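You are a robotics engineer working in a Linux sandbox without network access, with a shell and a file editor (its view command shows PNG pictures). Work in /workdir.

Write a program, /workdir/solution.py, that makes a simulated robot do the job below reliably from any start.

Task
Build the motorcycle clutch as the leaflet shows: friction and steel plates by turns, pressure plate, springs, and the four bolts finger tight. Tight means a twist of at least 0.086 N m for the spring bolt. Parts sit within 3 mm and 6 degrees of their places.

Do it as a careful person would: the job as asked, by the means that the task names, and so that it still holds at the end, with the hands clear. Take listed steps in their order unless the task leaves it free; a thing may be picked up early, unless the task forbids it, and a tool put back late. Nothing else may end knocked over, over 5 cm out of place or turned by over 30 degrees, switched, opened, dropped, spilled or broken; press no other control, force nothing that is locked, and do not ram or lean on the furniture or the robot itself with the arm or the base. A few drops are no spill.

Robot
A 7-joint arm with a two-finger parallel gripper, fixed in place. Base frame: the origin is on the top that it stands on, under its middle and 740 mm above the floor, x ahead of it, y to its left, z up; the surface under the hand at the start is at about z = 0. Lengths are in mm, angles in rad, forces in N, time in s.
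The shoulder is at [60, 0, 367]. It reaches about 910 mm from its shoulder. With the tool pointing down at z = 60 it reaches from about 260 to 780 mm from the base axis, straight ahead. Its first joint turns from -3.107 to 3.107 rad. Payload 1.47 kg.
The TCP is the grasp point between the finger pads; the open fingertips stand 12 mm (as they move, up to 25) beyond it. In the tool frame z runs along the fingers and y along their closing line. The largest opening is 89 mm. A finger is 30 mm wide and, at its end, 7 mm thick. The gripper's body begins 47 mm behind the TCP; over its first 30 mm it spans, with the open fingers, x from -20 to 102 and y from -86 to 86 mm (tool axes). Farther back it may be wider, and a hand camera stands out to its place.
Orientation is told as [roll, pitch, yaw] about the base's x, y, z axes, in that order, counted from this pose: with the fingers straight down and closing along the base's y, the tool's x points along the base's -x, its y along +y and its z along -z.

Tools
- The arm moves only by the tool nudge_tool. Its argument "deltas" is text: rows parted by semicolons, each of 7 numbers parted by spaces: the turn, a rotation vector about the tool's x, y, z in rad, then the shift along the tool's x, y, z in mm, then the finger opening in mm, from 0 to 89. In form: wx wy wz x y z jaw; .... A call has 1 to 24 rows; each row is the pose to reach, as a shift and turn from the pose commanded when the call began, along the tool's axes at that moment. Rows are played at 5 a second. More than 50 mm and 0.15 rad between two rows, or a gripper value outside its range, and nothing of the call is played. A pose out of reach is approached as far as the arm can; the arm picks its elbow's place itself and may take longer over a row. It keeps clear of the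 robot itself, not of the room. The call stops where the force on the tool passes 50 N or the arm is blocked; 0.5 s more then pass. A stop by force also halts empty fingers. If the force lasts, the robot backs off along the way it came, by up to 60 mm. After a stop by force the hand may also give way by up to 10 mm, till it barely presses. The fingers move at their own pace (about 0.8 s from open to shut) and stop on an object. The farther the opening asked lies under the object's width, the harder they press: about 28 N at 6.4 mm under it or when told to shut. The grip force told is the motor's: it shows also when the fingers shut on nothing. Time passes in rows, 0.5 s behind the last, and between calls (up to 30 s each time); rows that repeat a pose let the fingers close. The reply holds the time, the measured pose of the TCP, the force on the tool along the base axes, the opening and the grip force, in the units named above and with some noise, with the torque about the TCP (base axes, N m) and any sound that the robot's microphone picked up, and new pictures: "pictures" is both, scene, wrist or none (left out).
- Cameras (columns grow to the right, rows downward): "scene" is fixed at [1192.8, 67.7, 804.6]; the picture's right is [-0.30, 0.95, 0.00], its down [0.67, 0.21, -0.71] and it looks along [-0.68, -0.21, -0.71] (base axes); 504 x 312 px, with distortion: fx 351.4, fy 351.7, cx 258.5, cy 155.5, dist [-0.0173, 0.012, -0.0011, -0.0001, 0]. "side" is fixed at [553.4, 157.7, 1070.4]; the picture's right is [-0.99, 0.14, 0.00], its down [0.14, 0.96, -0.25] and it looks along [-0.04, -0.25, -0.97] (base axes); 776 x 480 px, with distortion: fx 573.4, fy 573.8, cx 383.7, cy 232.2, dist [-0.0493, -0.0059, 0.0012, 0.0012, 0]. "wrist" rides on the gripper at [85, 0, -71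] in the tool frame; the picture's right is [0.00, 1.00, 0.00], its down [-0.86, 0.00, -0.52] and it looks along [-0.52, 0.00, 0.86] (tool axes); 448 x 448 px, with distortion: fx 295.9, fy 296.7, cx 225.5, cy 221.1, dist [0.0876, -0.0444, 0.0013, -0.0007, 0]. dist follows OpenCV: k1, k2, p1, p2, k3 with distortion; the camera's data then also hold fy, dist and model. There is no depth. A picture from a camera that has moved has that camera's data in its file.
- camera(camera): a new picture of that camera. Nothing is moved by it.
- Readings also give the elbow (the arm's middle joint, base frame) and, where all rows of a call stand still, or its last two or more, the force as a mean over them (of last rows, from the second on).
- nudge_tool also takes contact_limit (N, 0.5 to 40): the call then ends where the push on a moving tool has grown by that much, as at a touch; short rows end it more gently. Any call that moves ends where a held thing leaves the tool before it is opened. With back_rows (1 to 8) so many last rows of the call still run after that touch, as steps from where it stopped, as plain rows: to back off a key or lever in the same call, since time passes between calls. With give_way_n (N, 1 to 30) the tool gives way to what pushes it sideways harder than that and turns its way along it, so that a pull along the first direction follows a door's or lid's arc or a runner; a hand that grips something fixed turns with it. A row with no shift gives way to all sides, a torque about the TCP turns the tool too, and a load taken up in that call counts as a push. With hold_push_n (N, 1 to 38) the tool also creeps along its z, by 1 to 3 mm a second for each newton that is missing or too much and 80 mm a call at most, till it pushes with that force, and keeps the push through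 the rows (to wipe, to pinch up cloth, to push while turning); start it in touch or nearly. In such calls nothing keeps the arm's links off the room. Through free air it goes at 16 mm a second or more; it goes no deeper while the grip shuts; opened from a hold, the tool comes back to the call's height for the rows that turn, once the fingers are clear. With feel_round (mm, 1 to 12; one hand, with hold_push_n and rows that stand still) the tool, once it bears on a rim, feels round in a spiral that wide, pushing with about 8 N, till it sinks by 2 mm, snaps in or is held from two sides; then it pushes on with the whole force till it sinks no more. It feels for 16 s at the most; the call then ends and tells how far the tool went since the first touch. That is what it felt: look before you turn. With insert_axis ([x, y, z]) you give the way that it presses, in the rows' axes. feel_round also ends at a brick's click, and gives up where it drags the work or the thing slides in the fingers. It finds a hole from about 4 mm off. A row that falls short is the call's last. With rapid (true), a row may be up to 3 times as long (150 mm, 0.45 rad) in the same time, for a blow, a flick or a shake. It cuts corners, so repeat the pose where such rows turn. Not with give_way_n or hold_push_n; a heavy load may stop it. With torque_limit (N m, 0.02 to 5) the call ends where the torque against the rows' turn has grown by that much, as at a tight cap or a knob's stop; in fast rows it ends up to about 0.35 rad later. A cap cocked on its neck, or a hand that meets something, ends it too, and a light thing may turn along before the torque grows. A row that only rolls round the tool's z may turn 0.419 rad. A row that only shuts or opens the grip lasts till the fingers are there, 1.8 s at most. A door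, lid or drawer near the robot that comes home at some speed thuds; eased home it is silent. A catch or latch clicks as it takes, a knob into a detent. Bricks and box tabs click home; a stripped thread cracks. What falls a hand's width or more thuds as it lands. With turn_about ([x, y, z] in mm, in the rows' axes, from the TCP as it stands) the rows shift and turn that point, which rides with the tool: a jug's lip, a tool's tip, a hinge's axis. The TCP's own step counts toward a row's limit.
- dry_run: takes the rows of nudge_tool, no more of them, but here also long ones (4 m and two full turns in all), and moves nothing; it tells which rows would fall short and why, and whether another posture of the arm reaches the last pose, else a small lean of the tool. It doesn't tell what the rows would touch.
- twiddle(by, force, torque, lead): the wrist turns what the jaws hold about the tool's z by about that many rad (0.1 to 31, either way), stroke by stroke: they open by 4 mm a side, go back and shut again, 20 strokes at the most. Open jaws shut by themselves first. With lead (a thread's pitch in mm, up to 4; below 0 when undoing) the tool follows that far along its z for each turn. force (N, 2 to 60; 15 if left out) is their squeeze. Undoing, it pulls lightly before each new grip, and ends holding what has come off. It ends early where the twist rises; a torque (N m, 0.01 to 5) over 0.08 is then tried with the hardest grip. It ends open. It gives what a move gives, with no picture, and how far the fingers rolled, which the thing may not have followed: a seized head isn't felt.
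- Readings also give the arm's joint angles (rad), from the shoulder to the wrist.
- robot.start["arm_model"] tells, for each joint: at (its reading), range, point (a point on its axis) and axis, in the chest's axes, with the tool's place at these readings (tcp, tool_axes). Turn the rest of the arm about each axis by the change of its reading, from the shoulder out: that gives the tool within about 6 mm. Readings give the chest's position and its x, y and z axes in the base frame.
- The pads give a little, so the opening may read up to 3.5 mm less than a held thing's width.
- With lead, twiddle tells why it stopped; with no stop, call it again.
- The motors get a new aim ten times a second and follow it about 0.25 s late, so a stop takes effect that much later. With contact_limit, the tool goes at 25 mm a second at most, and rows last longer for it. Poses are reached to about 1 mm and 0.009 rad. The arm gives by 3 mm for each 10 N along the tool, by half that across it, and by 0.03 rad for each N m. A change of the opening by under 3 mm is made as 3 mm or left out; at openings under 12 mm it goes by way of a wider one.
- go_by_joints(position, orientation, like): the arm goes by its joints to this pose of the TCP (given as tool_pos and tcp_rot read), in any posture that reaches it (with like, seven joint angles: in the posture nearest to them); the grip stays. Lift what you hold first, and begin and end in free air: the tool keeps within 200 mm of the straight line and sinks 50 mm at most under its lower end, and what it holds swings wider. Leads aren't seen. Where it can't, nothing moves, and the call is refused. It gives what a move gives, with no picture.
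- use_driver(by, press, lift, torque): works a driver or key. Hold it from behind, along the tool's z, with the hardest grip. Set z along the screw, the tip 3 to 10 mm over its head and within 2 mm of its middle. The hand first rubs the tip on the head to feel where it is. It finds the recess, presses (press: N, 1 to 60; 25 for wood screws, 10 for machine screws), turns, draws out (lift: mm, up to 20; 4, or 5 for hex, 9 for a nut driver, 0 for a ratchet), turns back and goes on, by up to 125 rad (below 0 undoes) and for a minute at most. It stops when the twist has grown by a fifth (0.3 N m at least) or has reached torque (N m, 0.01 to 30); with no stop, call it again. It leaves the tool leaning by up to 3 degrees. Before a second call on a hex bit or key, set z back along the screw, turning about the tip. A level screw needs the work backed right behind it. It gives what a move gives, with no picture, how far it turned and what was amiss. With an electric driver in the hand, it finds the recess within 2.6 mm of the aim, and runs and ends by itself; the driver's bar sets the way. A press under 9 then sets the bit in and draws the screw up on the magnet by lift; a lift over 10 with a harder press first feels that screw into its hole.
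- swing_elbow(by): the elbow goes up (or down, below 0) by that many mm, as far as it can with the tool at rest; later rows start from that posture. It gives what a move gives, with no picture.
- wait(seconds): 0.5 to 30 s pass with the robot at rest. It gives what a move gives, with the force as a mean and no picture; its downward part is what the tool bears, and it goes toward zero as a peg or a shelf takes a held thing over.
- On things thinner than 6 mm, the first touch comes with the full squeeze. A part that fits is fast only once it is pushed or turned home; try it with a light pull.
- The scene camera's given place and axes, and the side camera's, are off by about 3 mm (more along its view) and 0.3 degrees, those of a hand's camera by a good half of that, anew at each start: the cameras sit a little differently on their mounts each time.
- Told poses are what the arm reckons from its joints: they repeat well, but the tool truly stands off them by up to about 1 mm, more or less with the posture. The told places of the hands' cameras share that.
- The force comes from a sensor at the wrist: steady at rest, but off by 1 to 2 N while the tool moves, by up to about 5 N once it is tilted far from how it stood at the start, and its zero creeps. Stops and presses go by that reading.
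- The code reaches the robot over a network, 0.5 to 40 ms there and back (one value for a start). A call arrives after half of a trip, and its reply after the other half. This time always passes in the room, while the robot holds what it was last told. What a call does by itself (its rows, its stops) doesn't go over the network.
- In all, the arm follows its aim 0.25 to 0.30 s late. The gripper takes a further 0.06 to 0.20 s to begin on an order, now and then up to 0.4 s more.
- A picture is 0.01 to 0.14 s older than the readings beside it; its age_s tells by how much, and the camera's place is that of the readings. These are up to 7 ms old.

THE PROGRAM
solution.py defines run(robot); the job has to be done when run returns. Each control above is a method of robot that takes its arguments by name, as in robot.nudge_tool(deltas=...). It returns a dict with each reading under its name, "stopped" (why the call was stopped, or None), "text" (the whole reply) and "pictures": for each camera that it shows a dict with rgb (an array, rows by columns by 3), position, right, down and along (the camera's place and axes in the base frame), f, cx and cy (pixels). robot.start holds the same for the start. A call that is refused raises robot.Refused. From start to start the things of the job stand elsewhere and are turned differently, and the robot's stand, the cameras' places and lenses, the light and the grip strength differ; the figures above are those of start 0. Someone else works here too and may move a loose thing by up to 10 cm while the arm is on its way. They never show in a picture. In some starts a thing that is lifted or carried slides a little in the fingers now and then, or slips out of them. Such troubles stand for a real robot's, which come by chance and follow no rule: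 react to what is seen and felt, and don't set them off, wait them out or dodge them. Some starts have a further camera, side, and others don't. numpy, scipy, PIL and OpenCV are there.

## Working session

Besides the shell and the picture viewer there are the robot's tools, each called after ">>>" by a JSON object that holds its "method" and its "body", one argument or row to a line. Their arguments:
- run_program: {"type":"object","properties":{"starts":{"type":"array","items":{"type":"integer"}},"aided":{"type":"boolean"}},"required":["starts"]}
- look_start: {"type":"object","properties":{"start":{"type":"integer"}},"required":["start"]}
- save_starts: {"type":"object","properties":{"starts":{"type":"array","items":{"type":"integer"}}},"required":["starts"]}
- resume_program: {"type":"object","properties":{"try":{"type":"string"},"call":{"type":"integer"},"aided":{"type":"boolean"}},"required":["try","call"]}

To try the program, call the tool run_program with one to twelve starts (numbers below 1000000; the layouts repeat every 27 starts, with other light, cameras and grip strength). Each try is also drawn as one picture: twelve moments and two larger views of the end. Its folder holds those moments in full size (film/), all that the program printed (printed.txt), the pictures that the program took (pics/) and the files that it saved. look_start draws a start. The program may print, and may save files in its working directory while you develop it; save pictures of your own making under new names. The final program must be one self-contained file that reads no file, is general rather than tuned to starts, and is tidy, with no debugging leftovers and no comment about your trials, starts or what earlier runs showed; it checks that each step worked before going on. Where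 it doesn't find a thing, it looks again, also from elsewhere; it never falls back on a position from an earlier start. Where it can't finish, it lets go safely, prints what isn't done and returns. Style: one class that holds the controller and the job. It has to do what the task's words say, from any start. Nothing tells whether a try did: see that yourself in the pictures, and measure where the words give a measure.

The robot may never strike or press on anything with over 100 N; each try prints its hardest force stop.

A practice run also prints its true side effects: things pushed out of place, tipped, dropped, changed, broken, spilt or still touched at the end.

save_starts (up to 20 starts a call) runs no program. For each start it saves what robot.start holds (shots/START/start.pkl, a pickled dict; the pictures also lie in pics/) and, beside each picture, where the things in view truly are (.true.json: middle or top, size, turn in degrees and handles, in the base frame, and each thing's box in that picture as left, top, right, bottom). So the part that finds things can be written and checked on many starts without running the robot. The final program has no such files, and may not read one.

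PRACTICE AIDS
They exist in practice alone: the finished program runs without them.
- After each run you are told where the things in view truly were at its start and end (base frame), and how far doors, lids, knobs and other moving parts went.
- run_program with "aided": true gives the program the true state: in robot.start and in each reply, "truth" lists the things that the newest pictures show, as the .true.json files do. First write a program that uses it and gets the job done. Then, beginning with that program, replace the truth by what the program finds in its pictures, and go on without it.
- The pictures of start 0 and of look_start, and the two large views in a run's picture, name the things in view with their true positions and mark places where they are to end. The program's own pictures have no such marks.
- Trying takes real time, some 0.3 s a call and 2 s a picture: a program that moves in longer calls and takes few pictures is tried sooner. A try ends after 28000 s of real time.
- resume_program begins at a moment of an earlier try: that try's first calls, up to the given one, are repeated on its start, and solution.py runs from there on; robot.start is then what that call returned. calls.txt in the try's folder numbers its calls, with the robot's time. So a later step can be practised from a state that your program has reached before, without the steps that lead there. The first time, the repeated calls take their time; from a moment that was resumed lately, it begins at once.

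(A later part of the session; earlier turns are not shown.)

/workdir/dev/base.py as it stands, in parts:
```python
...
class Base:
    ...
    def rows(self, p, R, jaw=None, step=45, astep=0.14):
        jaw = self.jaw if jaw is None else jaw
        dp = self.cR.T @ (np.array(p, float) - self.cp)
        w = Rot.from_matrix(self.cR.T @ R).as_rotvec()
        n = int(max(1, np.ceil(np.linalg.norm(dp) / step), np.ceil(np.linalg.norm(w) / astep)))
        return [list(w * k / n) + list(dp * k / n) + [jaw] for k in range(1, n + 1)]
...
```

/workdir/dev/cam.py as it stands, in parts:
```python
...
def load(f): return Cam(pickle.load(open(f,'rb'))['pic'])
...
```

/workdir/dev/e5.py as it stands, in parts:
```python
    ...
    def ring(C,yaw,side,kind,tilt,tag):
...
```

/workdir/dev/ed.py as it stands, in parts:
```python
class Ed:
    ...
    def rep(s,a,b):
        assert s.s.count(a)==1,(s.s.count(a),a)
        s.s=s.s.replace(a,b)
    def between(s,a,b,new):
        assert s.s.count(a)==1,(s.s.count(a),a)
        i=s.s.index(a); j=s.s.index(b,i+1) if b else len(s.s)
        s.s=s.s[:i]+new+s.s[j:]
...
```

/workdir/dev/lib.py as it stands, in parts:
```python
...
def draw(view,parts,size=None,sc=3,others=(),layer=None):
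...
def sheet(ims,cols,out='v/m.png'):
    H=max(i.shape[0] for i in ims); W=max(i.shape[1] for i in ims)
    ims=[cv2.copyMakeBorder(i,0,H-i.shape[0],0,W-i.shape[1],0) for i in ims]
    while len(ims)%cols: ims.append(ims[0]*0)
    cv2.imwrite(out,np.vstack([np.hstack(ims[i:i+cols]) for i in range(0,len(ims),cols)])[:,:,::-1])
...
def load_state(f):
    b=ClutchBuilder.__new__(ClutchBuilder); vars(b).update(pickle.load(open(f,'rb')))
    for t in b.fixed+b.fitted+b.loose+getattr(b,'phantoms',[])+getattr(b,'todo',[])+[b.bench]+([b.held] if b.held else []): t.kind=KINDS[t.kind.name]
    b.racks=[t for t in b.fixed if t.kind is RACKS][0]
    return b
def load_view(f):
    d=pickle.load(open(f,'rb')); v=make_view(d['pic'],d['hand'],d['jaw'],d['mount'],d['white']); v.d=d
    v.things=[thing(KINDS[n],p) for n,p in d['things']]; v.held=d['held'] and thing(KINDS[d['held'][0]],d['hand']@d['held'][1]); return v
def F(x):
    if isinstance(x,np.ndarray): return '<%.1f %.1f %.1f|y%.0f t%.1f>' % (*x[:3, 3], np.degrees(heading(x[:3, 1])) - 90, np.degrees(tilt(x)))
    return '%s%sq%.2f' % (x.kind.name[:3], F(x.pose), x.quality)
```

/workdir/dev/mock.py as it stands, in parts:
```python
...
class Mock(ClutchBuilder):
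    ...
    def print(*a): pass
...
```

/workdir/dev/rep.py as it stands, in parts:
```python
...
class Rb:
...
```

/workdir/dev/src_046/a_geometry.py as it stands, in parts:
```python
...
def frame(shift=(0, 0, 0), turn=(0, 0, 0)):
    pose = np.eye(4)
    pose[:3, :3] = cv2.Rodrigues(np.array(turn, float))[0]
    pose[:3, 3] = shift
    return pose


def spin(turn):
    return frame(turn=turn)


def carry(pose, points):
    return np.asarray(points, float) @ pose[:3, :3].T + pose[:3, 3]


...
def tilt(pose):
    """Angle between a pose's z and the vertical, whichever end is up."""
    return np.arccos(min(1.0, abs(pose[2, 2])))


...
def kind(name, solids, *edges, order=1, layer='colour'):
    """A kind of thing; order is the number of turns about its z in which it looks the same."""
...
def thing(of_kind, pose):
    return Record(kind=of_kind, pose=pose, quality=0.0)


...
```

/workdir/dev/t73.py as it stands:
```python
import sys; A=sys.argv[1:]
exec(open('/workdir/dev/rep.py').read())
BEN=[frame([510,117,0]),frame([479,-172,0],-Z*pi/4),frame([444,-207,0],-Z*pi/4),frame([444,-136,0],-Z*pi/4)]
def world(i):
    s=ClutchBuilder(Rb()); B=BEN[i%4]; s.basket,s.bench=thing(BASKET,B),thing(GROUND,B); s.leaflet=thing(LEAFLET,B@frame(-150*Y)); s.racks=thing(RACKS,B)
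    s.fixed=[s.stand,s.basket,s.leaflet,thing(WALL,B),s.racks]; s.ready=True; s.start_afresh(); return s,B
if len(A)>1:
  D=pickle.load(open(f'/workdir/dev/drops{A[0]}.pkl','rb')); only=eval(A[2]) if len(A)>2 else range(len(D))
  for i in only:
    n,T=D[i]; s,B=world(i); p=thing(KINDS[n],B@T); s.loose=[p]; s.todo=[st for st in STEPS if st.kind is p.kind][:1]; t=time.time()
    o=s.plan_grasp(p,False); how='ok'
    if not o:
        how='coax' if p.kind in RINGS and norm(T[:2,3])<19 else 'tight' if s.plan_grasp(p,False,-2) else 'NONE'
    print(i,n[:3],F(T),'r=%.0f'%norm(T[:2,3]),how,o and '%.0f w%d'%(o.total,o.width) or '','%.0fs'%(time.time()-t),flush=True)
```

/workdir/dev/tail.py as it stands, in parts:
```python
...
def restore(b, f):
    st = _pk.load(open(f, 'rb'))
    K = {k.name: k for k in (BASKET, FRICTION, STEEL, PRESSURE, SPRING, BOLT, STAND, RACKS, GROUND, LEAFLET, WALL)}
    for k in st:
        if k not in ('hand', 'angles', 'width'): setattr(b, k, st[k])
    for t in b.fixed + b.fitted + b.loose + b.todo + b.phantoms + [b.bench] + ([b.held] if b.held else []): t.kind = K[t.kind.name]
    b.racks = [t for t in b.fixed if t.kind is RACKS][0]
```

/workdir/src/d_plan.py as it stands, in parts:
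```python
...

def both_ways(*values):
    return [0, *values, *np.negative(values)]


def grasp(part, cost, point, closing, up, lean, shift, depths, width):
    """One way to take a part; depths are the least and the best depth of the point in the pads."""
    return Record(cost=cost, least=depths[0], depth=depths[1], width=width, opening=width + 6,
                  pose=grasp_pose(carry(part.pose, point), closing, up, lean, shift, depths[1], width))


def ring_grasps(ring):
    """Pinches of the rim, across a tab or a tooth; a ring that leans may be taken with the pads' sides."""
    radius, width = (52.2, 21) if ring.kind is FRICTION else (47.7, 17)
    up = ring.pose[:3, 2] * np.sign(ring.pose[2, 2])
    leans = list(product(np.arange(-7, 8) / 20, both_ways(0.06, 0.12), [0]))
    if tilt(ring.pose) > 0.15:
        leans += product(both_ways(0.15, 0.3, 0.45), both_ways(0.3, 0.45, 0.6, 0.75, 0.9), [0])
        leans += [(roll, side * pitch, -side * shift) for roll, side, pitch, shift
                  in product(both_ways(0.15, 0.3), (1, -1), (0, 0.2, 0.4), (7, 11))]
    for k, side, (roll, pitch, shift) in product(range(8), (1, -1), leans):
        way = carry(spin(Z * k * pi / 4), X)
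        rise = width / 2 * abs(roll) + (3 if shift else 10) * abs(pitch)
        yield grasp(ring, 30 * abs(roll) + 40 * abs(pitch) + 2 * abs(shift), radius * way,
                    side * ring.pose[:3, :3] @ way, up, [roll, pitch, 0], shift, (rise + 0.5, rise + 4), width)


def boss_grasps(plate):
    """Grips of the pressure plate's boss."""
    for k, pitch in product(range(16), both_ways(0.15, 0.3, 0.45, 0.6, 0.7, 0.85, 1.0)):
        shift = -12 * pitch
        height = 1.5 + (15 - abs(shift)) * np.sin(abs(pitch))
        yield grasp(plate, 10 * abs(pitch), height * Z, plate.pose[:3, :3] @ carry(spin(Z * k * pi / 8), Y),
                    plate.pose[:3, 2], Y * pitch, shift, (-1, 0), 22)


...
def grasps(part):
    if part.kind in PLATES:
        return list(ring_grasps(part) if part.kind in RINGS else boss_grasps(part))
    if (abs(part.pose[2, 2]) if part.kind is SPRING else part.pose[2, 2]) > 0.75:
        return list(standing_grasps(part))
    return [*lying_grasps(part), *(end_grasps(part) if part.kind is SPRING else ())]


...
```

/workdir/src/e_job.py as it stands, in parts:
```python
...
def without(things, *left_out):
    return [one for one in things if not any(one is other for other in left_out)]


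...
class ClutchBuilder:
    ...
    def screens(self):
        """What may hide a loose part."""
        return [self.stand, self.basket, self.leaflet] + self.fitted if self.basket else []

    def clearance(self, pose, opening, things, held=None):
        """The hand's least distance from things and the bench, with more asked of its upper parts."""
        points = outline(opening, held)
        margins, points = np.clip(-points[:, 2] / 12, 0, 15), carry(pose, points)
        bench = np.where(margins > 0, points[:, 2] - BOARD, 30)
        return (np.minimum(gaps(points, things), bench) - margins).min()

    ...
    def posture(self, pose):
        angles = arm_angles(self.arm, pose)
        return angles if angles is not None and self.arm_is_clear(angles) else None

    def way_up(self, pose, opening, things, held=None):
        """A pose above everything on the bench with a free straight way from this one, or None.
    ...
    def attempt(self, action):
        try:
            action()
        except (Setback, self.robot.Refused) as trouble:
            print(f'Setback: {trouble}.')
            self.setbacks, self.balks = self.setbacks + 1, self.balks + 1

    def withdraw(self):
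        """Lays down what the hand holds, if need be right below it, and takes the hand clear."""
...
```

```bash
cd /workdir; dev/lg 050 190 | grep -v 'measure_held\|plan_release\|=====\|RAISED\|held thing left\|slipped' | cut -c1-175
```

```text
   2   114  inspect ste<438.7 136.5 18.7|y2 t0.1>q0.65  
   2   114  plan_grasp {cost=0.37 least=0.50 depth=4.00 width=17 opening=23 pose=<403.7 168.9 39.8|y-133 t0.1> touch=False total=4.00}  
  15   134  pick  [17.10 ste<0.5 47.7 21.2|y-135 t0.1>q0.00 [ 0.3  0.4  0.1  2.5 -0.2  0.2 -0.2]] 
  19   139  DROP -35 35 120 10
  21   143  TRUTH [([483.0, -30.0, 44.0], 51), ([316.0, 33.0, 17.0], 0), ([342.0, 232.0, 17.0], 0)]
  30   166  sight_fitted  v7 (14s)
  30   166  PRINT Setback: the steel plate is not in its seat.
  50   272  search_for  [ste<343.9 231.1 19.5|y0 t0.5>q0.57 ste<317.5 33.1 19.3|y-6 t0.3>q0.49 ste<484.0 -30.1 44.9|y72 t51.2>q0.53] (60s)
  54   288  inspect ste<484.0 -29.8 44.9|y72 t51.2>q0.59  
  54   288  plan_grasp {cost=1.89 least=0.50 depth=4.00 width=17 opening=23 pose=<445.8 -0.2 64.5|y72 t51.2> touch=False total=6.81}  (3s)
  65   310  pick  [17.10 ste<0.1 -47.7 20.8|y0 t0.4>q0.00 [ 0.5  0.7 -0.1  2.  -0.6  1.2  2.6]] 
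  69   317  DROP 6 4 120 10
  71   321  TRUTH [([479.0, -101.0, 53.0], 0), ([316.0, 33.0, 17.0], 0), ([342.0, 232.0, 17.0], 0)]
  76   328  sight_fitted ste<480.0 -101.5 54.6|y-226 t0.0>q0.35 v23 
  78   332  inspect fri<596.5 -246.2 18.9|y-0 t0.3>q0.65  
  78   332  plan_grasp {cost=1.24 least=0.50 depth=4.00 width=21 opening=27 pose=<633.4 -283.3 39.7|y-135 t0.3> touch=False total=2.67}  
  88   348  pick  [21.10 fri<0.2 -52.2 21.3|y-135 t0.2>q0.00 [-0.5  1.   0.   1.4 -0.   0.8 -1.2]] 
  92   354  DROP 42 10 120 20
  94   357  TRUTH [([478.0, -102.0, 51.0], 0), ([517.0, -139.0, 53.0], 57), ([818.0, -243.0, 18.0], 0), ([705.0, -356.0, 18.0], 0)]
 103   382  sight_fitted  v30 (18s)
 103   382  PRINT Setback: the friction plate is not in its seat.
 111   425  search_for  [fri<819.1 -243.6 19.8|y-0 t0.2>q0.48 fri<705.6 -356.2 19.1|y-0 t0.6>q0.48 fri<517.9 -139.7 54.6|y-40 t56.2>q0.46] (32s)
 115   446  inspect fri<517.9 -139.4 54.5|y-40 t56.4>q0.60  
 115   446  plan_grasp {cost=2.87 least=1.02 depth=4.53 width=21 opening=27 pose=<502.9 -137.4 109.5|y-119 t53.6> touch=False total=4.98}  
 126   465  pick  [21.10 fri<0.3 52.1 22.6|y-90 t3.2>q0.00 [-0.5  1.   0.1  1.2  0.2  1.8 -1.4]] 
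 130   472  DROP 12 -48 120 5
 132   476  TRUTH [([478.0, -102.0, 51.0], 0), ([441.0, -177.0, 44.0], 45), ([818.0, -243.0, 18.0], 0), ([705.0, -356.0, 18.0], 0)]
 141   500  sight_fitted  v42 (17s)
 141   500  PRINT Setback: the friction plate is not in its seat.
 149   540  search_for  [fri<819.1 -243.6 19.8|y-0 t0.2>q0.48 fri<705.6 -356.2 19.1|y-0 t0.6>q0.48 fri<441.4 -177.5 44.2|y-94 t44.4>q0.43] (30s)
 153   561  inspect fri<441.7 -177.5 44.8|y-94 t44.4>q0.60  
 153   561  plan_grasp {cost=7.08 least=2.60 depth=6.10 width=21 opening=27 pose=<490.2 -193.1 74.4|y-266 t40.7> touch=False total=13.22}  (6s)
 164   582  pick  [21.10 fri<-0.5 51.2 29.7|y-180 t11.6>q0.00 [-0.8  0.7  0.1  1.9  0.6  1.1  0.4]] 
 164   582  draw_in  <490.4 -193.4 90.5|y-266 t40.3> 
 168   587  DROP -20 -10 120 15
 170   591  TRUTH [([478.0, -102.0, 51.0], 0), ([435.0, -59.0, 50.0], 54), ([818.0, -243.0, 18.0], 0), ([705.0, -356.0, 18.0], 0)]
 179   615  sight_fitted  v54 (16s)
 179   615  PRINT Setback: the friction plate is not in its seat.
 183   632  search_for  [fri<819.1 -243.6 19.8|y-0 t0.2>q0.48 fri<705.6 -356.2 19.1|y-0 t0.6>q0.48 fri<436.1 -59.5 50.1|y-217 t54.1>q0.40] (15s)
 187   657  inspect fri<436.0 -59.2 50.9|y-216 t54.1>q0.58  
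 187   657  plan_grasp {cost=34.90 least=2.67 depth=6.17 width=21 opening=27 pose=<434.4 -80.0 106.4|y-169 t51.9> touch=False total=42.38}  (22s)
 189   681    REFUSED go_by_joints it found no way there; nothing moved
 191   684    REFUSED go_by_joints it found no way there; nothing moved
 193   685    REFUSED go_by_joints it found no way there; nothing moved
 196   690    REFUSED go_by_joints it found no way there; nothing moved
 198   692    REFUSED go_by_joints it found no way there; nothing moved
 200   693    REFUSED go_by_joints it found no way there; nothing moved
 200   693  PRINT Setback: there is no free way.
 207   702  inspect fri<435.9 -59.3 51.2|y-216 t54.1>q0.63  
 207   702  plan_grasp {cost=24.86 least=0.50 depth=4.00 width=21 opening=27 pose=<437.1 -76.2 106.0|y5 t54.1> touch=False total=33.24}  (17s)
 217   733    * nudge_tool stopped in row 4: the force on the tool changed by as much a [434.0, -72.4, 109.1] F [0.2, 0.1, 0.3] w 26.7 
 218   734  PRINT Setback: the fingers missed the friction plate.
 226   751  inspect fri<436.5 -59.1 51.0|y-214 t53.5>q0.59  
 226   751  plan_grasp {cost=30.32 least=0.50 depth=4.00 width=21 opening=27 pose=<438.2 -76.9 105.5|y-173 t53.5> touch=False total=37.92}  (20s)
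 240   788    * nudge_tool stopped in row 5: the force on the tool changed by as much a [435.4, -72.6, 108.1] F [0.2, 0.3, 0.3] w 27.3 
 241   790  PRINT Setback: the fingers missed the friction plate.
 249   807  inspect fri<436.9 -58.9 50.4|y-211 t53.4>q0.57  
 249   807  plan_grasp   (26s)
 249   807  plan_grasp   (25s)
 249   807  plan_grasp {cost=4.54 least=1.55 depth=5.05 width=21 opening=27 pose=<458.8 -53.7 99.5|y84 t58.7> touch=False total=13.17}  (7s)
 251   845    POSTURE [0.42, -0.02, -0.06, 2.84, -1.83, 0.91, -2.3] [0.106, -0.014, 0.25, 2.836, -1.829, 0.908, -2.306]
 260   854    * nudge_tool stopped in row 3: the force on the tool changed by as much a [454.3, -49.6, 103.9] F [1.8, -1.9, 1.7] w 26.7 
 261   856  PRINT Setback: the fingers missed the friction plate.
 269   872  inspect fri<437.1 -58.8 50.0|y-211 t53.5>q0.56  
 269   872  plan_grasp   (24s)
 269   872  plan_grasp   (26s)
 269   872  plan_grasp {cost=4.60 least=1.55 depth=5.05 width=21 opening=27 pose=<458.9 -53.5 99.2|y-96 t58.8> touch=False total=13.67}  (6s)
 283   919    * nudge_tool stopped in row 2: the force on the tool changed by as much a [454.4, -47.9, 103.7] F [0.4, -1.8, 3.3] w 26.7 
 284   920  PRINT Setback: the fingers missed the friction plate.
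 292   937  inspect fri<437.0 -58.8 50.2|y-211 t53.4>q0.56  
 292   937  plan_grasp   (22s)
 292   937  plan_grasp   (23s)
 292   937  plan_grasp {cost=5.17 least=2.08 depth=5.58 width=21 opening=27 pose=<453.4 -3.0 44.8|y-219 t57.1> touch=False total=18.91}  (10s)
 305   984  pick  [21.10 fri<0.1 51.6 28.5|y-0 t8.8>q0.00 [ 0.6  0.6 -0.1  2.5 -1.7  0.9  2.5]] 
 305   984  draw_in  <452.3 -1.5 61.5|y-219 t57.3> 
 309   990  DROP 58 30 120 0
 311   993  TRUTH [([478.0, -102.0, 51.0], 0), ([547.0, -133.0, 50.0], 51), ([818.0, -243.0, 18.0], 0), ([705.0, -356.0, 18.0], 0)]
 318  1006  search_for  [fri<819.1 -243.6 19.8|y-0 t0.2>q0.48 fri<705.6 -356.2 19.1|y-0 t0.6>q0.48 fri<547.7 -133.2 50.5|y-17 t50.2>q0.55] (7s)
 322  1018  inspect fri<547.6 -133.4 50.7|y-17 t50.3>q0.64  
 322  1018  plan_grasp {cost=12.07 least=3.50 depth=7.00 width=21 opening=27 pose=<541.2 -187.5 59.6|y-197 t33.4> touch=False total=15.53}  (7s)
 333  1041  pick  [21.10 fri<0.3 -52.2 17.6|y-180 t17.5>q0.00 [-0.4  1.   0.   1.3  0.   1.5 -0.2]] 
 338  1048  DROP 8 -8 125 20
 340  1051  TRUTH [([478.0, -102.0, 51.0], 0), ([481.0, -111.0, 74.0], 1), ([818.0, -243.0, 18.0], 0), ([705.0, -356.0, 18.0], 0)]
 347  1064  sight_fitted fri<482.1 -111.2 75.3|y17 t0.9>q0.77 v88 (7s)
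 347  1064  PRINT Setback: the friction plate is not in its seat.
 351  1076  inspect fri<482.1 -111.4 75.4|y17 t0.7>q0.71  
 351  1076  plan_grasp {cost=0.65 least=0.50 depth=4.00 width=21 opening=27 pose=<497.2 -161.1 97.1|y-163 t0.7> touch=False total=5.22}  
 363  1095  pick  [21.10 fri<-0.1 -52.2 20.6|y-180 t0.4>q0.00 [-0.3  0.4 -0.   2.3 -0.   0.5 -0.6]] 
 367  1099  DROP -50 -30 120 30
 369  1103  TRUTH [([478.0, -102.0, 51.0], 0), ([347.0, -103.0, 20.0], 18), ([818.0, -243.0, 18.0], 0), ([705.0, -356.0, 18.0], 0)]
 378  1127  sight_fitted  v96 (17s)
 378  1127  PRINT Setback: the friction plate is not in its seat.
 382  1142  search_for  [fri<819.1 -243.6 19.8|y-0 t0.2>q0.48 fri<705.6 -356.2 19.1|y-0 t0.6>q0.48 fri<347.7 -102.5 20.8|y-184 t17.2>q0.45] (15s)
 387  1166  inspect fri<347.8 -103.2 21.7|y-184 t17.5>q0.73  
 387  1166  plan_grasp {cost=1.12 least=0.50 depth=4.00 width=21 opening=27 pose=<374.1 -142.3 52.4|y-140 t17.5> touch=False total=3.05}  
 398  1188  pick  [21.10 fri<1.2 -52.2 21.2|y45 t0.4>q0.00 [ 0.3  0.4 -0.6  2.6  1.9  0.3 -2.8]] 
 402  1194  DROP 0 62 120 12
 404  1198  TRUTH [([478.0, -102.0, 51.0], 0), ([524.0, -40.0, 46.0], 49), ([818.0, -243.0, 18.0], 0), ([705.0, -356.0, 18.0], 0)]
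 413  1222  sight_fitted  v106 (16s)
 413  1222  PRINT Setback: the friction plate is not in its seat.
 421  1261  search_for  [fri<819.1 -243.6 19.8|y-0 t0.2>q0.48 fri<705.6 -356.2 19.1|y-0 t0.6>q0.48 fri<525.7 -40.7 47.9|y51 t48.4>q0.36] (30s)
 425  1286  inspect fri<524.5 -40.3 47.5|y51 t48.3>q0.65  
 425  1286  plan_grasp {cost=1.00 least=0.50 depth=4.00 width=21 opening=27 pose=<569.3 -57.1 77.1|y-129 t48.3> touch=False total=3.39}  
 435  1303  pick  [21.10 fri<0.3 -52.2 20.9|y-180 t0.1>q0.00 [ 0.3  0.9 -0.2  1.6 -0.6  1.3 -0.2]] 
 439  1308  DROP 25 25 120 0
 441  1312  TRUTH [([478.0, -102.0, 51.0], 0), ([534.0, -103.0, 60.0], 38), ([818.0, -243.0, 18.0], 0), ([705.0, -356.0, 18.0], 0)]
 448  1325  sight_fitted fri<534.7 -103.3 60.7|y7 t37.7>q0.76 v117 (7s)
 448  1325  PRINT Setback: the friction plate is not in its seat.
 452  1335  inspect fri<534.7 -103.1 60.6|y7 t37.9>q0.68  
 452  1335  plan_grasp {cost=0.41 least=0.50 depth=4.00 width=21 opening=27 pose=<572.1 -61.2 57.6|y-210 t37.9> touch=False total=5.09}  (4s)
 462  1356  pick  [21.10 fri<-0.9 52.2 20.5|y-225 t0.1>q0.00 [-0.1  1.1 -0.   1.1 -0.   1.6  0.6]] 
 466  1361  DROP -4 3 120 0
 468  1365  TRUTH [([478.0, -102.0, 51.0], 0), ([490.0, -100.0, 74.0], 3), ([818.0, -243.0, 18.0], 0), ([705.0, -356.0, 18.0], 0)]
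 475  1378  sight_fitted fri<490.7 -100.4 75.3|y7 t2.8>q0.75 v124 (7s)
 475  1378  PRINT Setback: the friction plate is not in its seat.
 479  1388  inspect fri<490.8 -100.4 74.8|y7 t2.7>q0.69  
 479  1388  plan_grasp {cost=1.25 least=0.50 depth=4.00 width=21 opening=27 pose=<541.5 -93.8 98.2|y-263 t2.7> touch=False total=4.63}  
 491  1406  pick  [21.10 fri<-0.4 52.2 20.4|y-270 t0.3>q0.00 [-0.2  0.4 -0.   2.2  0.   0.5  1.2]] 
 504  1421  place  [<515.1 -64.0 133.0|y-225 t0.4> 0 [-0.1  0.3  0.   2.3  0.   0.5  0.6]] 
 508  1426  sight_fitted fri<479.9 -101.4 57.0|y-225 t0.0>q0.61 v132 
 508  1426  PRINT The clutch is built.
```

```bash
cd /workdir; python3 - <<'E'
exec(open('/workdir/dev/ed.py').read())
with Ed('src/d_plan.py') as e:
    e.between('def ring_grasps(ring):','def boss_grasps(plate):','''def ring_grasps(ring):
    """Pinches of the rim across a tab or a tooth; a ring that leans may also be pinched beside or between them."""
    up = ring.pose[:3, 2] * np.sign(ring.pose[2, 2])
    ways = list(product([0], np.arange(-7, 8) / 20, both_ways(0.06, 0.12)))
    if tilt(ring.pose) > 0.15:
        ways += product([0], both_ways(0.15, 0.3, 0.45), both_ways(0.3, 0.45, 0.6, 0.75, 0.9))
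        ways += product((-1, 1, 2), both_ways(0.15, 0.3, 0.45), both_ways(0.15, 0.3))
    for k, side, (aside, roll, pitch) in product(range(8), (1, -1), ways):
        radius, width = PINCHES[ring.kind.name][abs(aside)]
        way = carry(spin(Z * (4 * k + aside) * pi / 16), X)
        rise = width / 2 * abs(roll) + 10 * abs(pitch)
        yield grasp(ring, 30 * abs(roll) + 40 * abs(pitch) + 10 * bool(aside), radius * way,
                    side * ring.pose[:3, :3] @ way, up, [roll, pitch, 0], 0, (rise + 0.5, rise + 4), width)


''')
    e.rep('''def both_ways(*values):''','''# The middle radius and the width of a ring's rim between the pads: at a tab or tooth, beside it, and between two.
PINCHES = {'friction plate': [(52.2, 21), (52.1, 21), (49, 14.5)],
           'steel plate': [(47.7, 17), (47.1, 18), (46.7, 19)]}


def both_ways(*values):''')
E
python3 - <<'E'
exec(open('/workdir/dev/rep.py').read())
B=frame([479.6,-101.2,0],-Z*pi/4); D=pickle.load(open('/workdir/dev/drops9.pkl','rb'))
for f in sorted(glob.glob('runs/050*/state*.pkl')):
    n=int(f.split('state')[1][:-4])
    if n in (201,202,203,219,220,242,243,262,263,285):
        s=load_state(f)
        for p in s.loose:
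            if tilt(p.pose)>.5: D.append((p.kind.name,inv(s.bench.pose)@p.pose)); print(n,F(D[-1][1]))
pickle.dump(D,open('/workdir/dev/drops8.pkl','wb'))
E
ls runs/050*/ | grep state | tr '\n' ' '
(python3 dev/t73.py 1 x '[10,20,27,42]' > dev/dB.txt; python3 dev/t73.py 0 x '[58,80,87,96]' >> dev/dB.txt ) & python3 dev/t73.py 8 x ; wait; cat dev/dB.txt
```

```text
state0.pkl state103.pkl state126.pkl state132.pkl state141.pkl state15.pkl state164.pkl state170.pkl state179.pkl state200.pkl state21.pkl state218.pkl state241.pkl state261.pkl state284.pkl state30.pkl state305.pkl state311.pkl state333.pkl state340.pkl state347.pkl state363.pkl state369.pkl state378.pkl state398.pkl state404.pkl state413.pkl state435.pkl state441.pkl state448.pkl state462.pkl state468.pkl state475.pkl state491.pkl state504.pkl state65.pkl state71.pkl state76.pkl state88.pkl state94.pkl 0 ste <-35.1 34.6 61.9|y-209 t51.5> r=49 ok 23 w19 11s
1 ste <-35.1 34.6 61.9|y-209 t51.5> r=49 ok 22 w19 10s
2 ste <-35.1 34.6 61.9|y-209 t51.5> r=49 ok 23 w19 10s
3 ste <-35.1 34.6 61.9|y-209 t51.5> r=49 ok 22 w19 10s
4 fri <-35.1 34.6 61.9|y-209 t51.5> r=49 ok 17 w14 8s
10 ste <33.9 1.2 81.3|y-57 t19.3> r=34 ok 20 w18 7s
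20 ste <35.7 -59.5 52.4|y-213 t59.1> r=69 tight  21s
27 ste <-22.2 -61.2 51.6|y-200 t63.6> r=65 NONE  31s
42 ste <-25.8 -60.6 51.6|y10 t62.7> r=66 tight  21s
58 fri <-22.0 -49.4 69.0|y-38 t35.7> r=54 ok 19 w21 7s
80 ste <-64.3 -24.7 50.2|y87 t60.4> r=69 ok 27 w18 11s
87 ste <64.5 -8.7 51.5|y-228 t63.3> r=65 ok 19 w18 6s
96 fri <-9.3 -66.1 51.7|y70 t58.2> r=67 tight  18s
```

```bash
cd /workdir; cat > dev/hook.py <<'E'
import glob
cfg=open('/workdir/dev/resume.txt').read().split()
restore(b,glob.glob('/workdir/runs/%s*/state%s.pkl'%tuple(cfg[:2]))[0])
n=len(b.fitted)
while len(b.fitted)==n and b.setbacks<8: b.attempt(b.advance)
b.withdraw()
E
echo "046_start178 98" > dev/resume.txt; dev/mk
```

```text
(no output)
```

>>> {"method": "resume_program", "body": {
  "try": "046_start178",
  "call": 98,
  "aided": true
}}

```text
start 178: the program ran to its end; ended at 285 s after 62 calls; force stops 0; side effects: none; picture: runs/051_start178/film.png
truly, at the start (base frame, mm): friction plate middle [695.0, 257.0, 18.0], turned -180.0 degrees; steel plate middle [325.0, 257.0, 17.0], turned -180.0 degrees; friction plate middle [695.0, 97.0, 18.0], turned -180.0 degrees; steel plate middle [327.0, 97.0, 17.0], turned 179.0 degrees; friction plate middle [850.0, 257.0, 18.0], turned -180.0 degrees; steel plate middle [184.0, 256.0, 17.0], turned -177.0 degrees; friction plate middle [850.0, 97.0, 18.0], turned -180.0 degrees; pressure plate middle [185.0, 100.0, 18.0], turned -178.0 degrees; clutch spring middle [578.0, 204.0, 11.0], turned -69.0 degrees; clutch spring middle [568.0, 241.0, 17.0], turned 103.0 degrees; clutch spring middle [469.0, 270.0, 17.0], turned 61.0 degrees; clutch spring middle [417.0, 249.0, 17.0], turned 14.0 degrees; spring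 bolt middle [585.0, 309.0, 14.0], turned -180.0 degrees; spring bolt middle [546.0, 340.0, 11.0], turned -58.0 degrees; spring bolt middle [485.0, 309.0, 14.0], turned -180.0 degrees; spring bolt middle [348.0, 355.0, 11.0], turned 115.0 degrees
truly, at the end (base frame, mm): friction plate middle [510.0, 117.0, 51.0], turned 90.0 degrees; steel plate middle [325.0, 257.0, 17.0], turned 174.0 degrees; friction plate middle [695.0, 97.0, 18.0], turned -180.0 degrees; steel plate middle [510.0, 118.0, 53.0], turned 90.0 degrees; friction plate middle [850.0, 257.0, 18.0], turned -180.0 degrees; steel plate middle [184.0, 256.0, 17.0], turned -177.0 degrees; friction plate middle [850.0, 97.0, 18.0], turned -180.0 degrees; pressure plate middle [185.0, 100.0, 18.0], turned -178.0 degrees; clutch spring middle [578.0, 204.0, 11.0], turned -69.0 degrees; clutch spring middle [568.0, 241.0, 17.0], turned 103.0 degrees; clutch spring middle [469.0, 270.0, 17.0], turned 61.0 degrees; clutch spring middle [417.0, 249.0, 17.0], turned 14.0 degrees; spring bolt middle [585.0, 309.0, 14.0], turned -180.0 degrees; spring bolt middle [546.0, 340.0, 11.0], turned -58.0 degrees; spring bolt middle [485.0, 309.0, 14.0], turned -180.0 degrees; spring bolt middle [348.0, 355.0, 11.0], turned 115.0 degrees
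Setback: the steel plate has to be taken anew.
fitted 2 real 245
```

```bash
cd /workdir; dev/lg 051 200; echo "050_start155 179" > dev/resume.txt; wc -l runs/050*/calls.txt; sed -n '68,72p' runs/050*/calls.txt
```

```text
   0     0  ===== steel plate 1
   4   161  search_for  [ste<327.9 97.6 16.7|y-2 t0.5>q0.54 ste<183.6 257.7 15.0|y3 t0.6>q0.49 ste<476.7 150.8 59.7|y-217 t50.2>q0.32] (11s)
   8   180  inspect ste<476.1 151.2 61.1|y-209 t50.9>q0.65  
   8   180  plan_grasp   (24s)
   8   180  plan_grasp {cost=20.88 least=3.42 depth=6.92 width=19 opening=25 pose=<461.3 121.8 102.1|y-185 t38.8> touch=False total=27.36}  (13s)
  21   228  pick  [20.00 ste<0.9 -46.2 24.5|y23 t12.4>q0.00 [ 0.6  0.3 -0.1  2.5 -1.3  0.6  1.6]] 
  21   228  draw_in  <461.0 122.5 117.6|y-185 t38.7> 
  22   229    measure_held ste<476.4 151.7 78.4|y-209 t50.3>q0.53 [ste<1.6 -45.0 24.0|y24 t11.6>q0.53 20.00 v7 true-est [ 0.6  0.3 -1.4] tilt 50] 
  22   229    plan_release   
  26   237      * nudge_tool stopped in row 7: the force on the tool changed by as much a [369.8, 236.2, 43.2] F [-0.3, 0.1, 0.4] w 20.0 
  29   241    set_down  <371.8 236.9 74.7|y-118 t11.3> 
  29   241  place RAISED Setback('the steel plate has to be taken anew')
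  29   241  PRINT Setback: the steel plate has to be taken anew.
  29   241  ===== steel plate 1
  33   247  inspect ste<327.4 96.8 18.5|y-2 t0.4>q0.58  
  33   247  plan_grasp {cost=1.25 least=0.50 depth=4.00 width=17 opening=23 pose=<375.2 95.6 39.4|y-92 t0.4> touch=False total=4.52}  
  44   264  pick  [17.20 ste<0.4 -47.7 20.4|y-90 t0.7>q0.00 [ 0.3  0.3 -0.   2.7 -0.   0.1 -1.2]] 
  45   264    measure_held ste<328.3 98.0 33.1|y-2 t0.2>q0.56 [ste<0.5 -47.4 21.5|y-90 t0.7>q0.56 17.20 v11 true-est [-0.3 -1.  -1.1] tilt 0] 
  45   264    plan_release {cost=0.24 step=step seat=<0.0 0.0 53.3|y-90 t0.0> pose=<509.6 69.2 74.3|y-180 t0.7> above=44.70 rise=35.70 over=<509.6 69.2 141.0|y-180 t0.7> total=6.39}  
  50   271    measure_held ste<509.9 116.4 120.2|y-90 t0.1>q0.58 [ste<0.5 -47.7 21.9|y-90 t0.9>q0.58 17.20 v12 true-est [-0.9  0.6 -0.2] tilt 0] 
  52   273    measure_held ste<510.6 117.1 102.2|y-90 t0.1>q0.58 [ste<0.6 -47.7 21.6|y-90 t0.8>q0.58 17.20 v13 true-est [-0.6 -0.1 -1.2] tilt 0] 
  58   280  place  [<510.2 68.9 142.0|y-180 t0.8> 0 [0.1 0.3 0.  2.3 0.  0.6 0.1]] 
  62   285  sight_fitted ste<511.0 117.5 54.3|y-1 t0.0>q0.43 v14 
572 runs/050_start155/calls.txt
68 109.7 s nudge_tool
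69 110.8 s go_by_joints
70 111.5 s nudge_tool
71 113.5 s go_by_joints
72 114.2 s nudge_tool
```

>>> {"method": "resume_program", "body": {
  "try": "050_start155",
  "call": 249,
  "aided": true
}}

```text
start 155: the program ran to its end; ended at 723 s after 42 calls; force stops 0; side effects: none; picture: runs/052_start155/film.png
truly, at the start (base frame, mm): friction plate middle [708.0, -133.0, 18.0], turned 135.0 degrees; steel plate middle [438.0, 137.0, 17.0], turned 137.0 degrees; friction plate middle [595.0, -246.0, 18.0], turned 135.0 degrees; steel plate middle [316.0, 33.0, 17.0], turned 129.0 degrees; friction plate middle [818.0, -243.0, 18.0], turned 135.0 degrees; steel plate middle [342.0, 232.0, 17.0], turned 135.0 degrees; friction plate middle [705.0, -356.0, 18.0], turned 135.0 degrees; pressure plate middle [228.0, 133.0, 18.0], turned 134.0 degrees; clutch spring middle [615.0, -37.0, 17.0], turned 128.0 degrees; clutch spring middle [589.0, -64.0, 11.0], turned 160.0 degrees; clutch spring middle [546.0, 17.0, 17.0], turned 131.0 degrees; clutch spring middle [502.0, 57.0, 17.0], turned 144.0 degrees; spring bolt middle [713.0, -6.0, 9.0], turned -49.0 degrees; spring bolt middle [600.0, 4.0, 17.0], turned -113.0 degrees; spring bolt middle [610.0, 83.0, 11.0], turned 71.0 degrees; spring bolt middle [510.0, 190.0, 11.0], turned -26.0 degrees
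truly, at the end (base frame, mm): friction plate middle [478.0, -102.0, 51.0], turned 45.0 degrees; steel plate middle [479.0, -101.0, 53.0], turned 135.0 degrees; friction plate middle [478.0, -101.0, 55.0], turned -46.0 degrees; steel plate middle [316.0, 33.0, 17.0], turned 129.0 degrees; friction plate middle [818.0, -243.0, 18.0], turned 135.0 degrees; steel plate middle [342.0, 232.0, 17.0], turned 135.0 degrees; friction plate middle [705.0, -356.0, 18.0], turned 135.0 degrees; pressure plate middle [228.0, 133.0, 18.0], turned 134.0 degrees; clutch spring middle [615.0, -37.0, 17.0], turned 128.0 degrees; clutch spring middle [589.0, -64.0, 11.0], turned 160.0 degrees; clutch spring middle [546.0, 17.0, 17.0], turned 131.0 degrees; clutch spring middle [502.0, 57.0, 17.0], turned 144.0 degrees; spring bolt middle [713.0, -6.0, 9.0], turned -49.0 degrees; spring bolt middle [600.0, 4.0, 17.0], turned -113.0 degrees; spring bolt middle [610.0, 83.0, 11.0], turned 71.0 degrees; spring bolt middle [510.0, 190.0, 11.0], turned -26.0 degrees
fitted 3 real 386
```

```bash
cd /workdir; dev/lg 052 200 | grep -v measure_held
```

```text
   0     0  ===== friction plate 2
   8   648  search_for  [fri<819.1 -243.6 19.8|y-0 t0.2>q0.48 fri<705.6 -356.2 19.1|y-0 t0.6>q0.48 fri<436.2 -60.0 50.9|y-217 t54.5>q0.34] (29s)
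  12   669  inspect fri<436.1 -59.3 51.1|y-216 t54.1>q0.63  
  12   669  plan_grasp {cost=10.56 least=0.50 depth=4.00 width=21 opening=27 pose=<436.4 -75.8 104.8|y-159 t54.1> touch=False total=20.34}  (14s)
  22   700  pick  [21.70 fri<-0.3 -52.1 21.1|y56 t0.5>q0.00 [ 0.1  0.2  0.   2.7 -2.   0.8  1.5]] 
  23   701    plan_release {cost=0.34 step=step seat=<0.0 0.0 55.6|y-45 t0.0> pose=<450.9 -144.0 76.8|y-213 t0.5> above=42.90 rise=33.40 over=<450.9 -144.0 141.7|y-213 t0.5> total=7.00}  
  38   718  place  [<449.8 -144.8 141.2|y-213 t0.7> 0 [-0.3  0.2 -0.   2.4  0.   0.5  0.2]] 
  42   723  sight_fitted fri<479.6 -101.5 56.5|y-226 t0.0>q0.61 v12 
```

```bash
cd /workdir; rm -rf dev/src_052; cp -r src dev/src_052; cp dev/hook_stress.py dev/hook.py; dev/mk; echo "045_start157 68 2 (-22,-12,120,15) (30,-28,120,5) (-45,5,120,25) (5,-40,120,10) (20,20,120,0) (-15,42,120,30) (50,-5,120,12) (12,9,120,20) (-9,-7,120,8) (-28,-45,120,0)" > dev/resume.txt
```

```text
(no output)
```

>>> {"method": "resume_program", "body": {
  "try": "045_start157",
  "call": 68,
  "aided": true
}}

```text
start 157: the program ran to its end; ended at 635 s after 158 calls; force stops 0; side effects: none; picture: runs/053_start157/film.png
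truly, at the start (base frame, mm): friction plate middle [695.0, 157.0, 18.0], turned 180.0 degrees; steel plate middle [320.0, 160.0, 17.0], turned 175.0 degrees; friction plate middle [695.0, -3.0, 18.0], turned 180.0 degrees; steel plate middle [325.0, -3.0, 17.0], turned 180.0 degrees; friction plate middle [850.0, 157.0, 18.0], turned 180.0 degrees; steel plate middle [170.0, 157.0, 17.0], turned 180.0 degrees; friction plate middle [850.0, -3.0, 18.0], turned 180.0 degrees; pressure plate middle [192.0, 5.0, 18.0], turned -177.0 degrees; clutch spring middle [586.0, 142.0, 17.0], turned 7.0 degrees; clutch spring middle [538.0, 116.0, 8.0], turned 4.0 degrees; clutch spring middle [464.0, 107.0, 8.0], turned 4.0 degrees; clutch spring middle [413.0, 110.0, 11.0], turned -65.0 degrees; spring bolt middle [662.0, 248.0, 11.0], turned 61.0 degrees; spring bolt middle [520.0, 249.0, 9.0], turned -92.0 degrees; spring bolt middle [485.0, 209.0, 14.0], turned 180.0 degrees; spring bolt middle [416.0, 255.0, 11.0], turned 119.0 degrees
truly, at the end (base frame, mm): friction plate middle [510.0, 17.0, 51.0], turned 90.0 degrees; steel plate middle [514.0, -29.0, 70.0], turned -158.0 degrees; friction plate middle [702.0, -2.0, 18.0], turned 179.0 degrees; steel plate middle [325.0, -3.0, 17.0], turned 180.0 degrees; friction plate middle [850.0, 157.0, 18.0], turned 180.0 degrees; steel plate middle [170.0, 157.0, 17.0], turned 180.0 degrees; friction plate middle [850.0, -3.0, 18.0], turned 180.0 degrees; pressure plate middle [192.0, 5.0, 18.0], turned -177.0 degrees; clutch spring middle [586.0, 142.0, 17.0], turned 7.0 degrees; clutch spring middle [538.0, 116.0, 8.0], turned 4.0 degrees; clutch spring middle [464.0, 107.0, 8.0], turned 4.0 degrees; clutch spring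 middle [413.0, 110.0, 11.0], turned -65.0 degrees; spring bolt middle [662.0, 248.0, 11.0], turned 61.0 degrees; spring bolt middle [520.0, 249.0, 9.0], turned -92.0 degrees; spring bolt middle [485.0, 209.0, 14.0], turned 180.0 degrees; spring bolt middle [416.0, 255.0, 11.0], turned 119.0 degrees
Setback: the steel plate slipped out of the fingers.
Setback: the steel plate is not in its seat.
Setback: the steel plate slipped out of the fingers.
Setback: the steel plate is not in its seat.
Setback: the steel plate slipped out of the fingers.
Setback: the steel plate is not in its seat.
Setback: the steel plate slipped out of the fingers.
Setback: the steel plate is not in its seat.
Setback: there is no way to take the steel plate.
Setback: there is no way to take the steel plate.
Setback: there is no way to take the steel plate.
Setback: there is no way to take the steel plate.
Not fitted: steel plate, friction plate, steel plate, friction plate, st
fitted 1 real 781
```

```bash
cd /workdir; dev/lg 053 190 | grep -v 'measure_held\|plan_release\|=====\|RAISED\|held thing left\|slipped\|not in its seat\| pick \|draw_in' | sed 's/TRUTH.*(\(\[[^]]*\], [1-9][0-9]*\)).*/TRUTH \1/; s/least=.*width/w/; s/search_for .* \(...<[^ ]* [^ ]* [^ ]* [^ ]*\]\)/search_for \1/' | cut -c1-150
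```

```text
   2   119  inspect ste<320.3 159.3 18.6|y-6 t0.4>q0.65  
   2   119  plan_grasp {cost=1.01 w=17 opening=23 pose=<367.7 154.8 40.0|y-96 t0.4> touch=False total=4.21}  
  17   144  DROP -22 -12 120 15
  19   148  TRUTH [430.0, -11.0, 45.0], 43
  28   171  sight_fitted ste<429.7 -11.0 45.9|y-153 t42.8>q0.53 v7 (13s)
  32   187  inspect ste<429.5 -10.8 46.3|y-153 t43.0>q0.52  
  32   187  plan_grasp {cost=2.08 w=17 opening=23 pose=<437.4 -57.9 64.2|y-155 t43.3> touch=False total=8.98}  (6s)
  47   217  DROP 30 -28 120 5
  49   221  TRUTH [593.0, -14.0, 49.0], 36
  58   244  sight_fitted ste<593.1 -13.8 49.5|y-18 t35.4>q0.54 v15 (13s)
  62   258  inspect ste<593.1 -13.5 49.2|y-18 t35.0>q0.53  
  62   258  plan_grasp {cost=2.76 w=17 opening=23 pose=<617.6 27.3 69.8|y-198 t31.6> touch=False total=6.34}  
  76   281  DROP -45 5 120 25
  78   284  TRUTH [439.0, 28.0, 46.0], 54
  87   308  sight_fitted  v23 (12s)
 115   450  search_for ste<439.5 27.3 47.3|y-208 t54.1>q0.54] (79s)
 119   467  inspect ste<439.4 27.5 46.9|y-208 t54.1>q0.59  
 119   467  plan_grasp {cost=3.31 w=17 opening=23 pose=<424.5 78.5 39.4|y-186 t57.0> touch=False total=11.13}  (8s)
 133   499  DROP 5 -40 120 10
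 135   503  TRUTH [514.0, -29.0, 70.0], 26
 142   516  sight_fitted ste<513.7 -29.0 70.3|y-68 t25.5>q0.63 v44 (5s)
 146   525  inspect ste<514.1 -28.7 70.1|y-68 t25.5>q0.52  
 146   525  plan_grasp   (27s)
 146   525  plan_grasp   (25s)
 146   525  plan_grasp   (24s)
 146   525  PRINT Setback: there is no way to take the steel plate.
 150   562  inspect ste<513.8 -29.0 70.3|y-68 t25.5>q0.54  
 150   562  plan_grasp   (25s)
 150   562  plan_grasp   (26s)
 150   562  plan_grasp   (26s)
 150   562  PRINT Setback: there is no way to take the steel plate.
 154   598  inspect ste<514.1 -28.7 70.2|y-68 t25.6>q0.52  
 154   598  plan_grasp   (25s)
 154   598  plan_grasp   (27s)
 154   598  plan_grasp   (27s)
 154   598  PRINT Setback: there is no way to take the steel plate.
 158   635  inspect ste<513.8 -28.9 70.7|y-68 t25.5>q0.54  
 158   635  plan_grasp   (25s)
 158   635  plan_grasp   (26s)
 158   635  plan_grasp   (24s)
 158   635  PRINT Setback: there is no way to take the steel plate.
 158   635  PRINT Not fitted: steel plate, friction plate, steel plate, friction plate, steel plate, friction plate, pressure plate, spring, spring, s
```

```bash
cd /workdir; cat > dev/t78.py <<'E'
exec(open('/workdir/dev/rep.py').read())
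from collections import Counter
run='053_start157'; s=load_state(f'runs/{run}/state146.pkl'); s.robot=Rb(); p=[t for t in s.loose if tilt(t.pose)>.3][0]; print(F(inv(s.bench.pose)@p.pose),F(inv(s.bench.pose)@s.leaflet.pose))
V=[load_view(f'runs/{run}/v{n:03d}.pkl') for n in (43,44,45,46)]; sheet([draw(v,[p],300,1.3,s.screens()) for v in V],4)
things=without(s.things(),p); C=Counter(); rows=[]
for o in grasps(p):
    cl=lambda T: min(s.clearance(o.pose@frame(-Z*out),o.opening,T) for out in (0,12,30,60))
    if s.clearance(o.pose,o.opening,[s.basket])<-2: C['basket']+=1; continue
    b,l=cl([s.basket]),cl([s.leaflet]); ik=s.posture(o.pose) is not None
    held=thing(p.kind,inv(o.pose)@p.pose); before=o.pose@frame(-Z*60)
    r=(b>.5,l>.5,ik)
    if l>-2 and b>-2 and ik: r+=(s.posture(before) is not None,s.way_up(before,o.opening,things) is not None,s.way_up(frame(Z*16)@o.pose,o.width,things,held) is not None)
    C[tuple(map(int,r))]+=1; rows.append((round(-l),round(b,1),round(o.cost),F(inv(s.bench.pose)@o.pose),r))
print(C)
for r in sorted(rows)[:12]: print(r[:4],tuple(map(int,r[4])))
E
timeout 570 python3 dev/t78.py | sed 's/np.float64//g'
```

```text
<-145.4 11.1 9.8|y36 t65.7> <-134.1 -143.3 -0.1|y10 t0.0>
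Counter({'basket': 424, (1, 1, 1, 1, 1, 1): 239, (1, 1, 0): 68, (1, 1, 1, 0, 1, 1): 20, (0, 0, 0): 13, (1, 0, 0): 11, (1, 0, 1): 9, (0, 1, 1, 1, 1, 1): 8, (1, 1, 1, 0, 0, 1): 5, (0, 1, 0): 5, (0, 0, 1, 1, 1, 1): 4, (0, 0, 1): 2, (1, 0, 1, 1, 1, 1): 1, (1, 1, 1, 1, 0, 1): 1})
(-5, (-2.0), 2, '<-143.8 12.6 30.5|y-138 t28.6>') (0, 1, 1, 1, 1, 1)
(-5, (-1.4), 1, '<-135.8 19.8 25.0|y42 t22.9>') (0, 1, 1, 1, 1, 1)
(-5, (-1.3), 9, '<-140.6 20.9 27.9|y47 t52.8>') (0, 1, 0)
(-5, (-1.1), 7, '<-137.1 13.6 27.5|y-139 t12.8>') (0, 1, 1, 1, 1, 1)
(-5, (-0.7), 7, '<-141.5 9.4 28.7|y40 t20.7>') (0, 1, 1, 1, 1, 1)
(-5, (-0.3), 8, '<-139.7 21.3 25.9|y46 t47.2>') (0, 1, 0)
(-5, (-0.2), 1, '<-142.6 13.6 28.9|y-138 t22.9>') (0, 1, 1, 1, 1, 1)
(-5, (0.1), 2, '<-141.2 14.9 28.6|y42 t28.6>') (0, 1, 1, 1, 1, 1)
(-5, (0.1), 7, '<-135.8 14.8 26.7|y41 t16.2>') (0, 1, 1, 1, 1, 1)
(-5, (0.2), 2, '<-134.1 21.3 25.0|y42 t17.2>') (0, 1, 1, 1, 1, 1)
(-5, (0.5), 1, '<-135.3 20.2 26.3|y-138 t11.5>') (1, 1, 1, 1, 1, 1)
(-5, (0.8), 1, '<-140.5 15.5 27.6|y-138 t17.2>') (1, 1, 1, 1, 1, 1)
```

View /workdir/v/m.png

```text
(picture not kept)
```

```bash
cd /workdir; sed -i 's/if tilt(t.pose)>.3\]/if tilt(t.pose)>.3 and t.kind is STEEL]/' dev/t78.py; timeout 570 python3 dev/t78.py | sed 's/np.float64//g'
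```

```text
<4.2 -45.2 70.0|y-67 t25.5> <-134.1 -143.3 -0.1|y10 t0.0>
Counter({'basket': 3419, (1, 0, 0): 452, (0, 0, 0): 127, (0, 0, 1): 92, (1, 0, 1): 22})
(8, (-1.7), 36, '<17.6 -85.6 64.0|y-164 t10.9>') (0, 0, 1)
(9, (-1.9), 30, '<3.5 -87.3 64.9|y-180 t9.3>') (0, 0, 1)
(9, (-1.9), 30, '<3.5 -87.3 64.9|y0 t9.3>') (0, 0, 1)
(9, (-1.7), 36, '<17.6 -85.6 64.0|y16 t10.9>') (0, 0, 1)
(9, (-1.4), 30, '<15.7 -86.1 65.7|y-166 t2.7>') (0, 0, 1)
(9, (-1.4), 30, '<15.7 -86.1 65.7|y14 t2.7>') (0, 0, 1)
(9, (-0.6), 24, '<13.4 -86.6 67.2|y-168 t5.9>') (0, 0, 1)
(9, (-0.6), 24, '<13.4 -86.6 67.2|y12 t5.9>') (0, 0, 1)
(10, (-1.7), 30, '<7.9 -87.1 65.0|y4 t7.3>') (0, 0, 0)
(10, (-1.3), 24, '<5.7 -87.2 66.6|y2 t1.1>') (0, 0, 0)
(10, (-1.0), 30, '<11.4 -87.0 65.3|y-170 t14.2>') (0, 0, 1)
(10, (-1.0), 30, '<11.4 -87.0 65.3|y10 t14.2>') (0, 0, 1)
```

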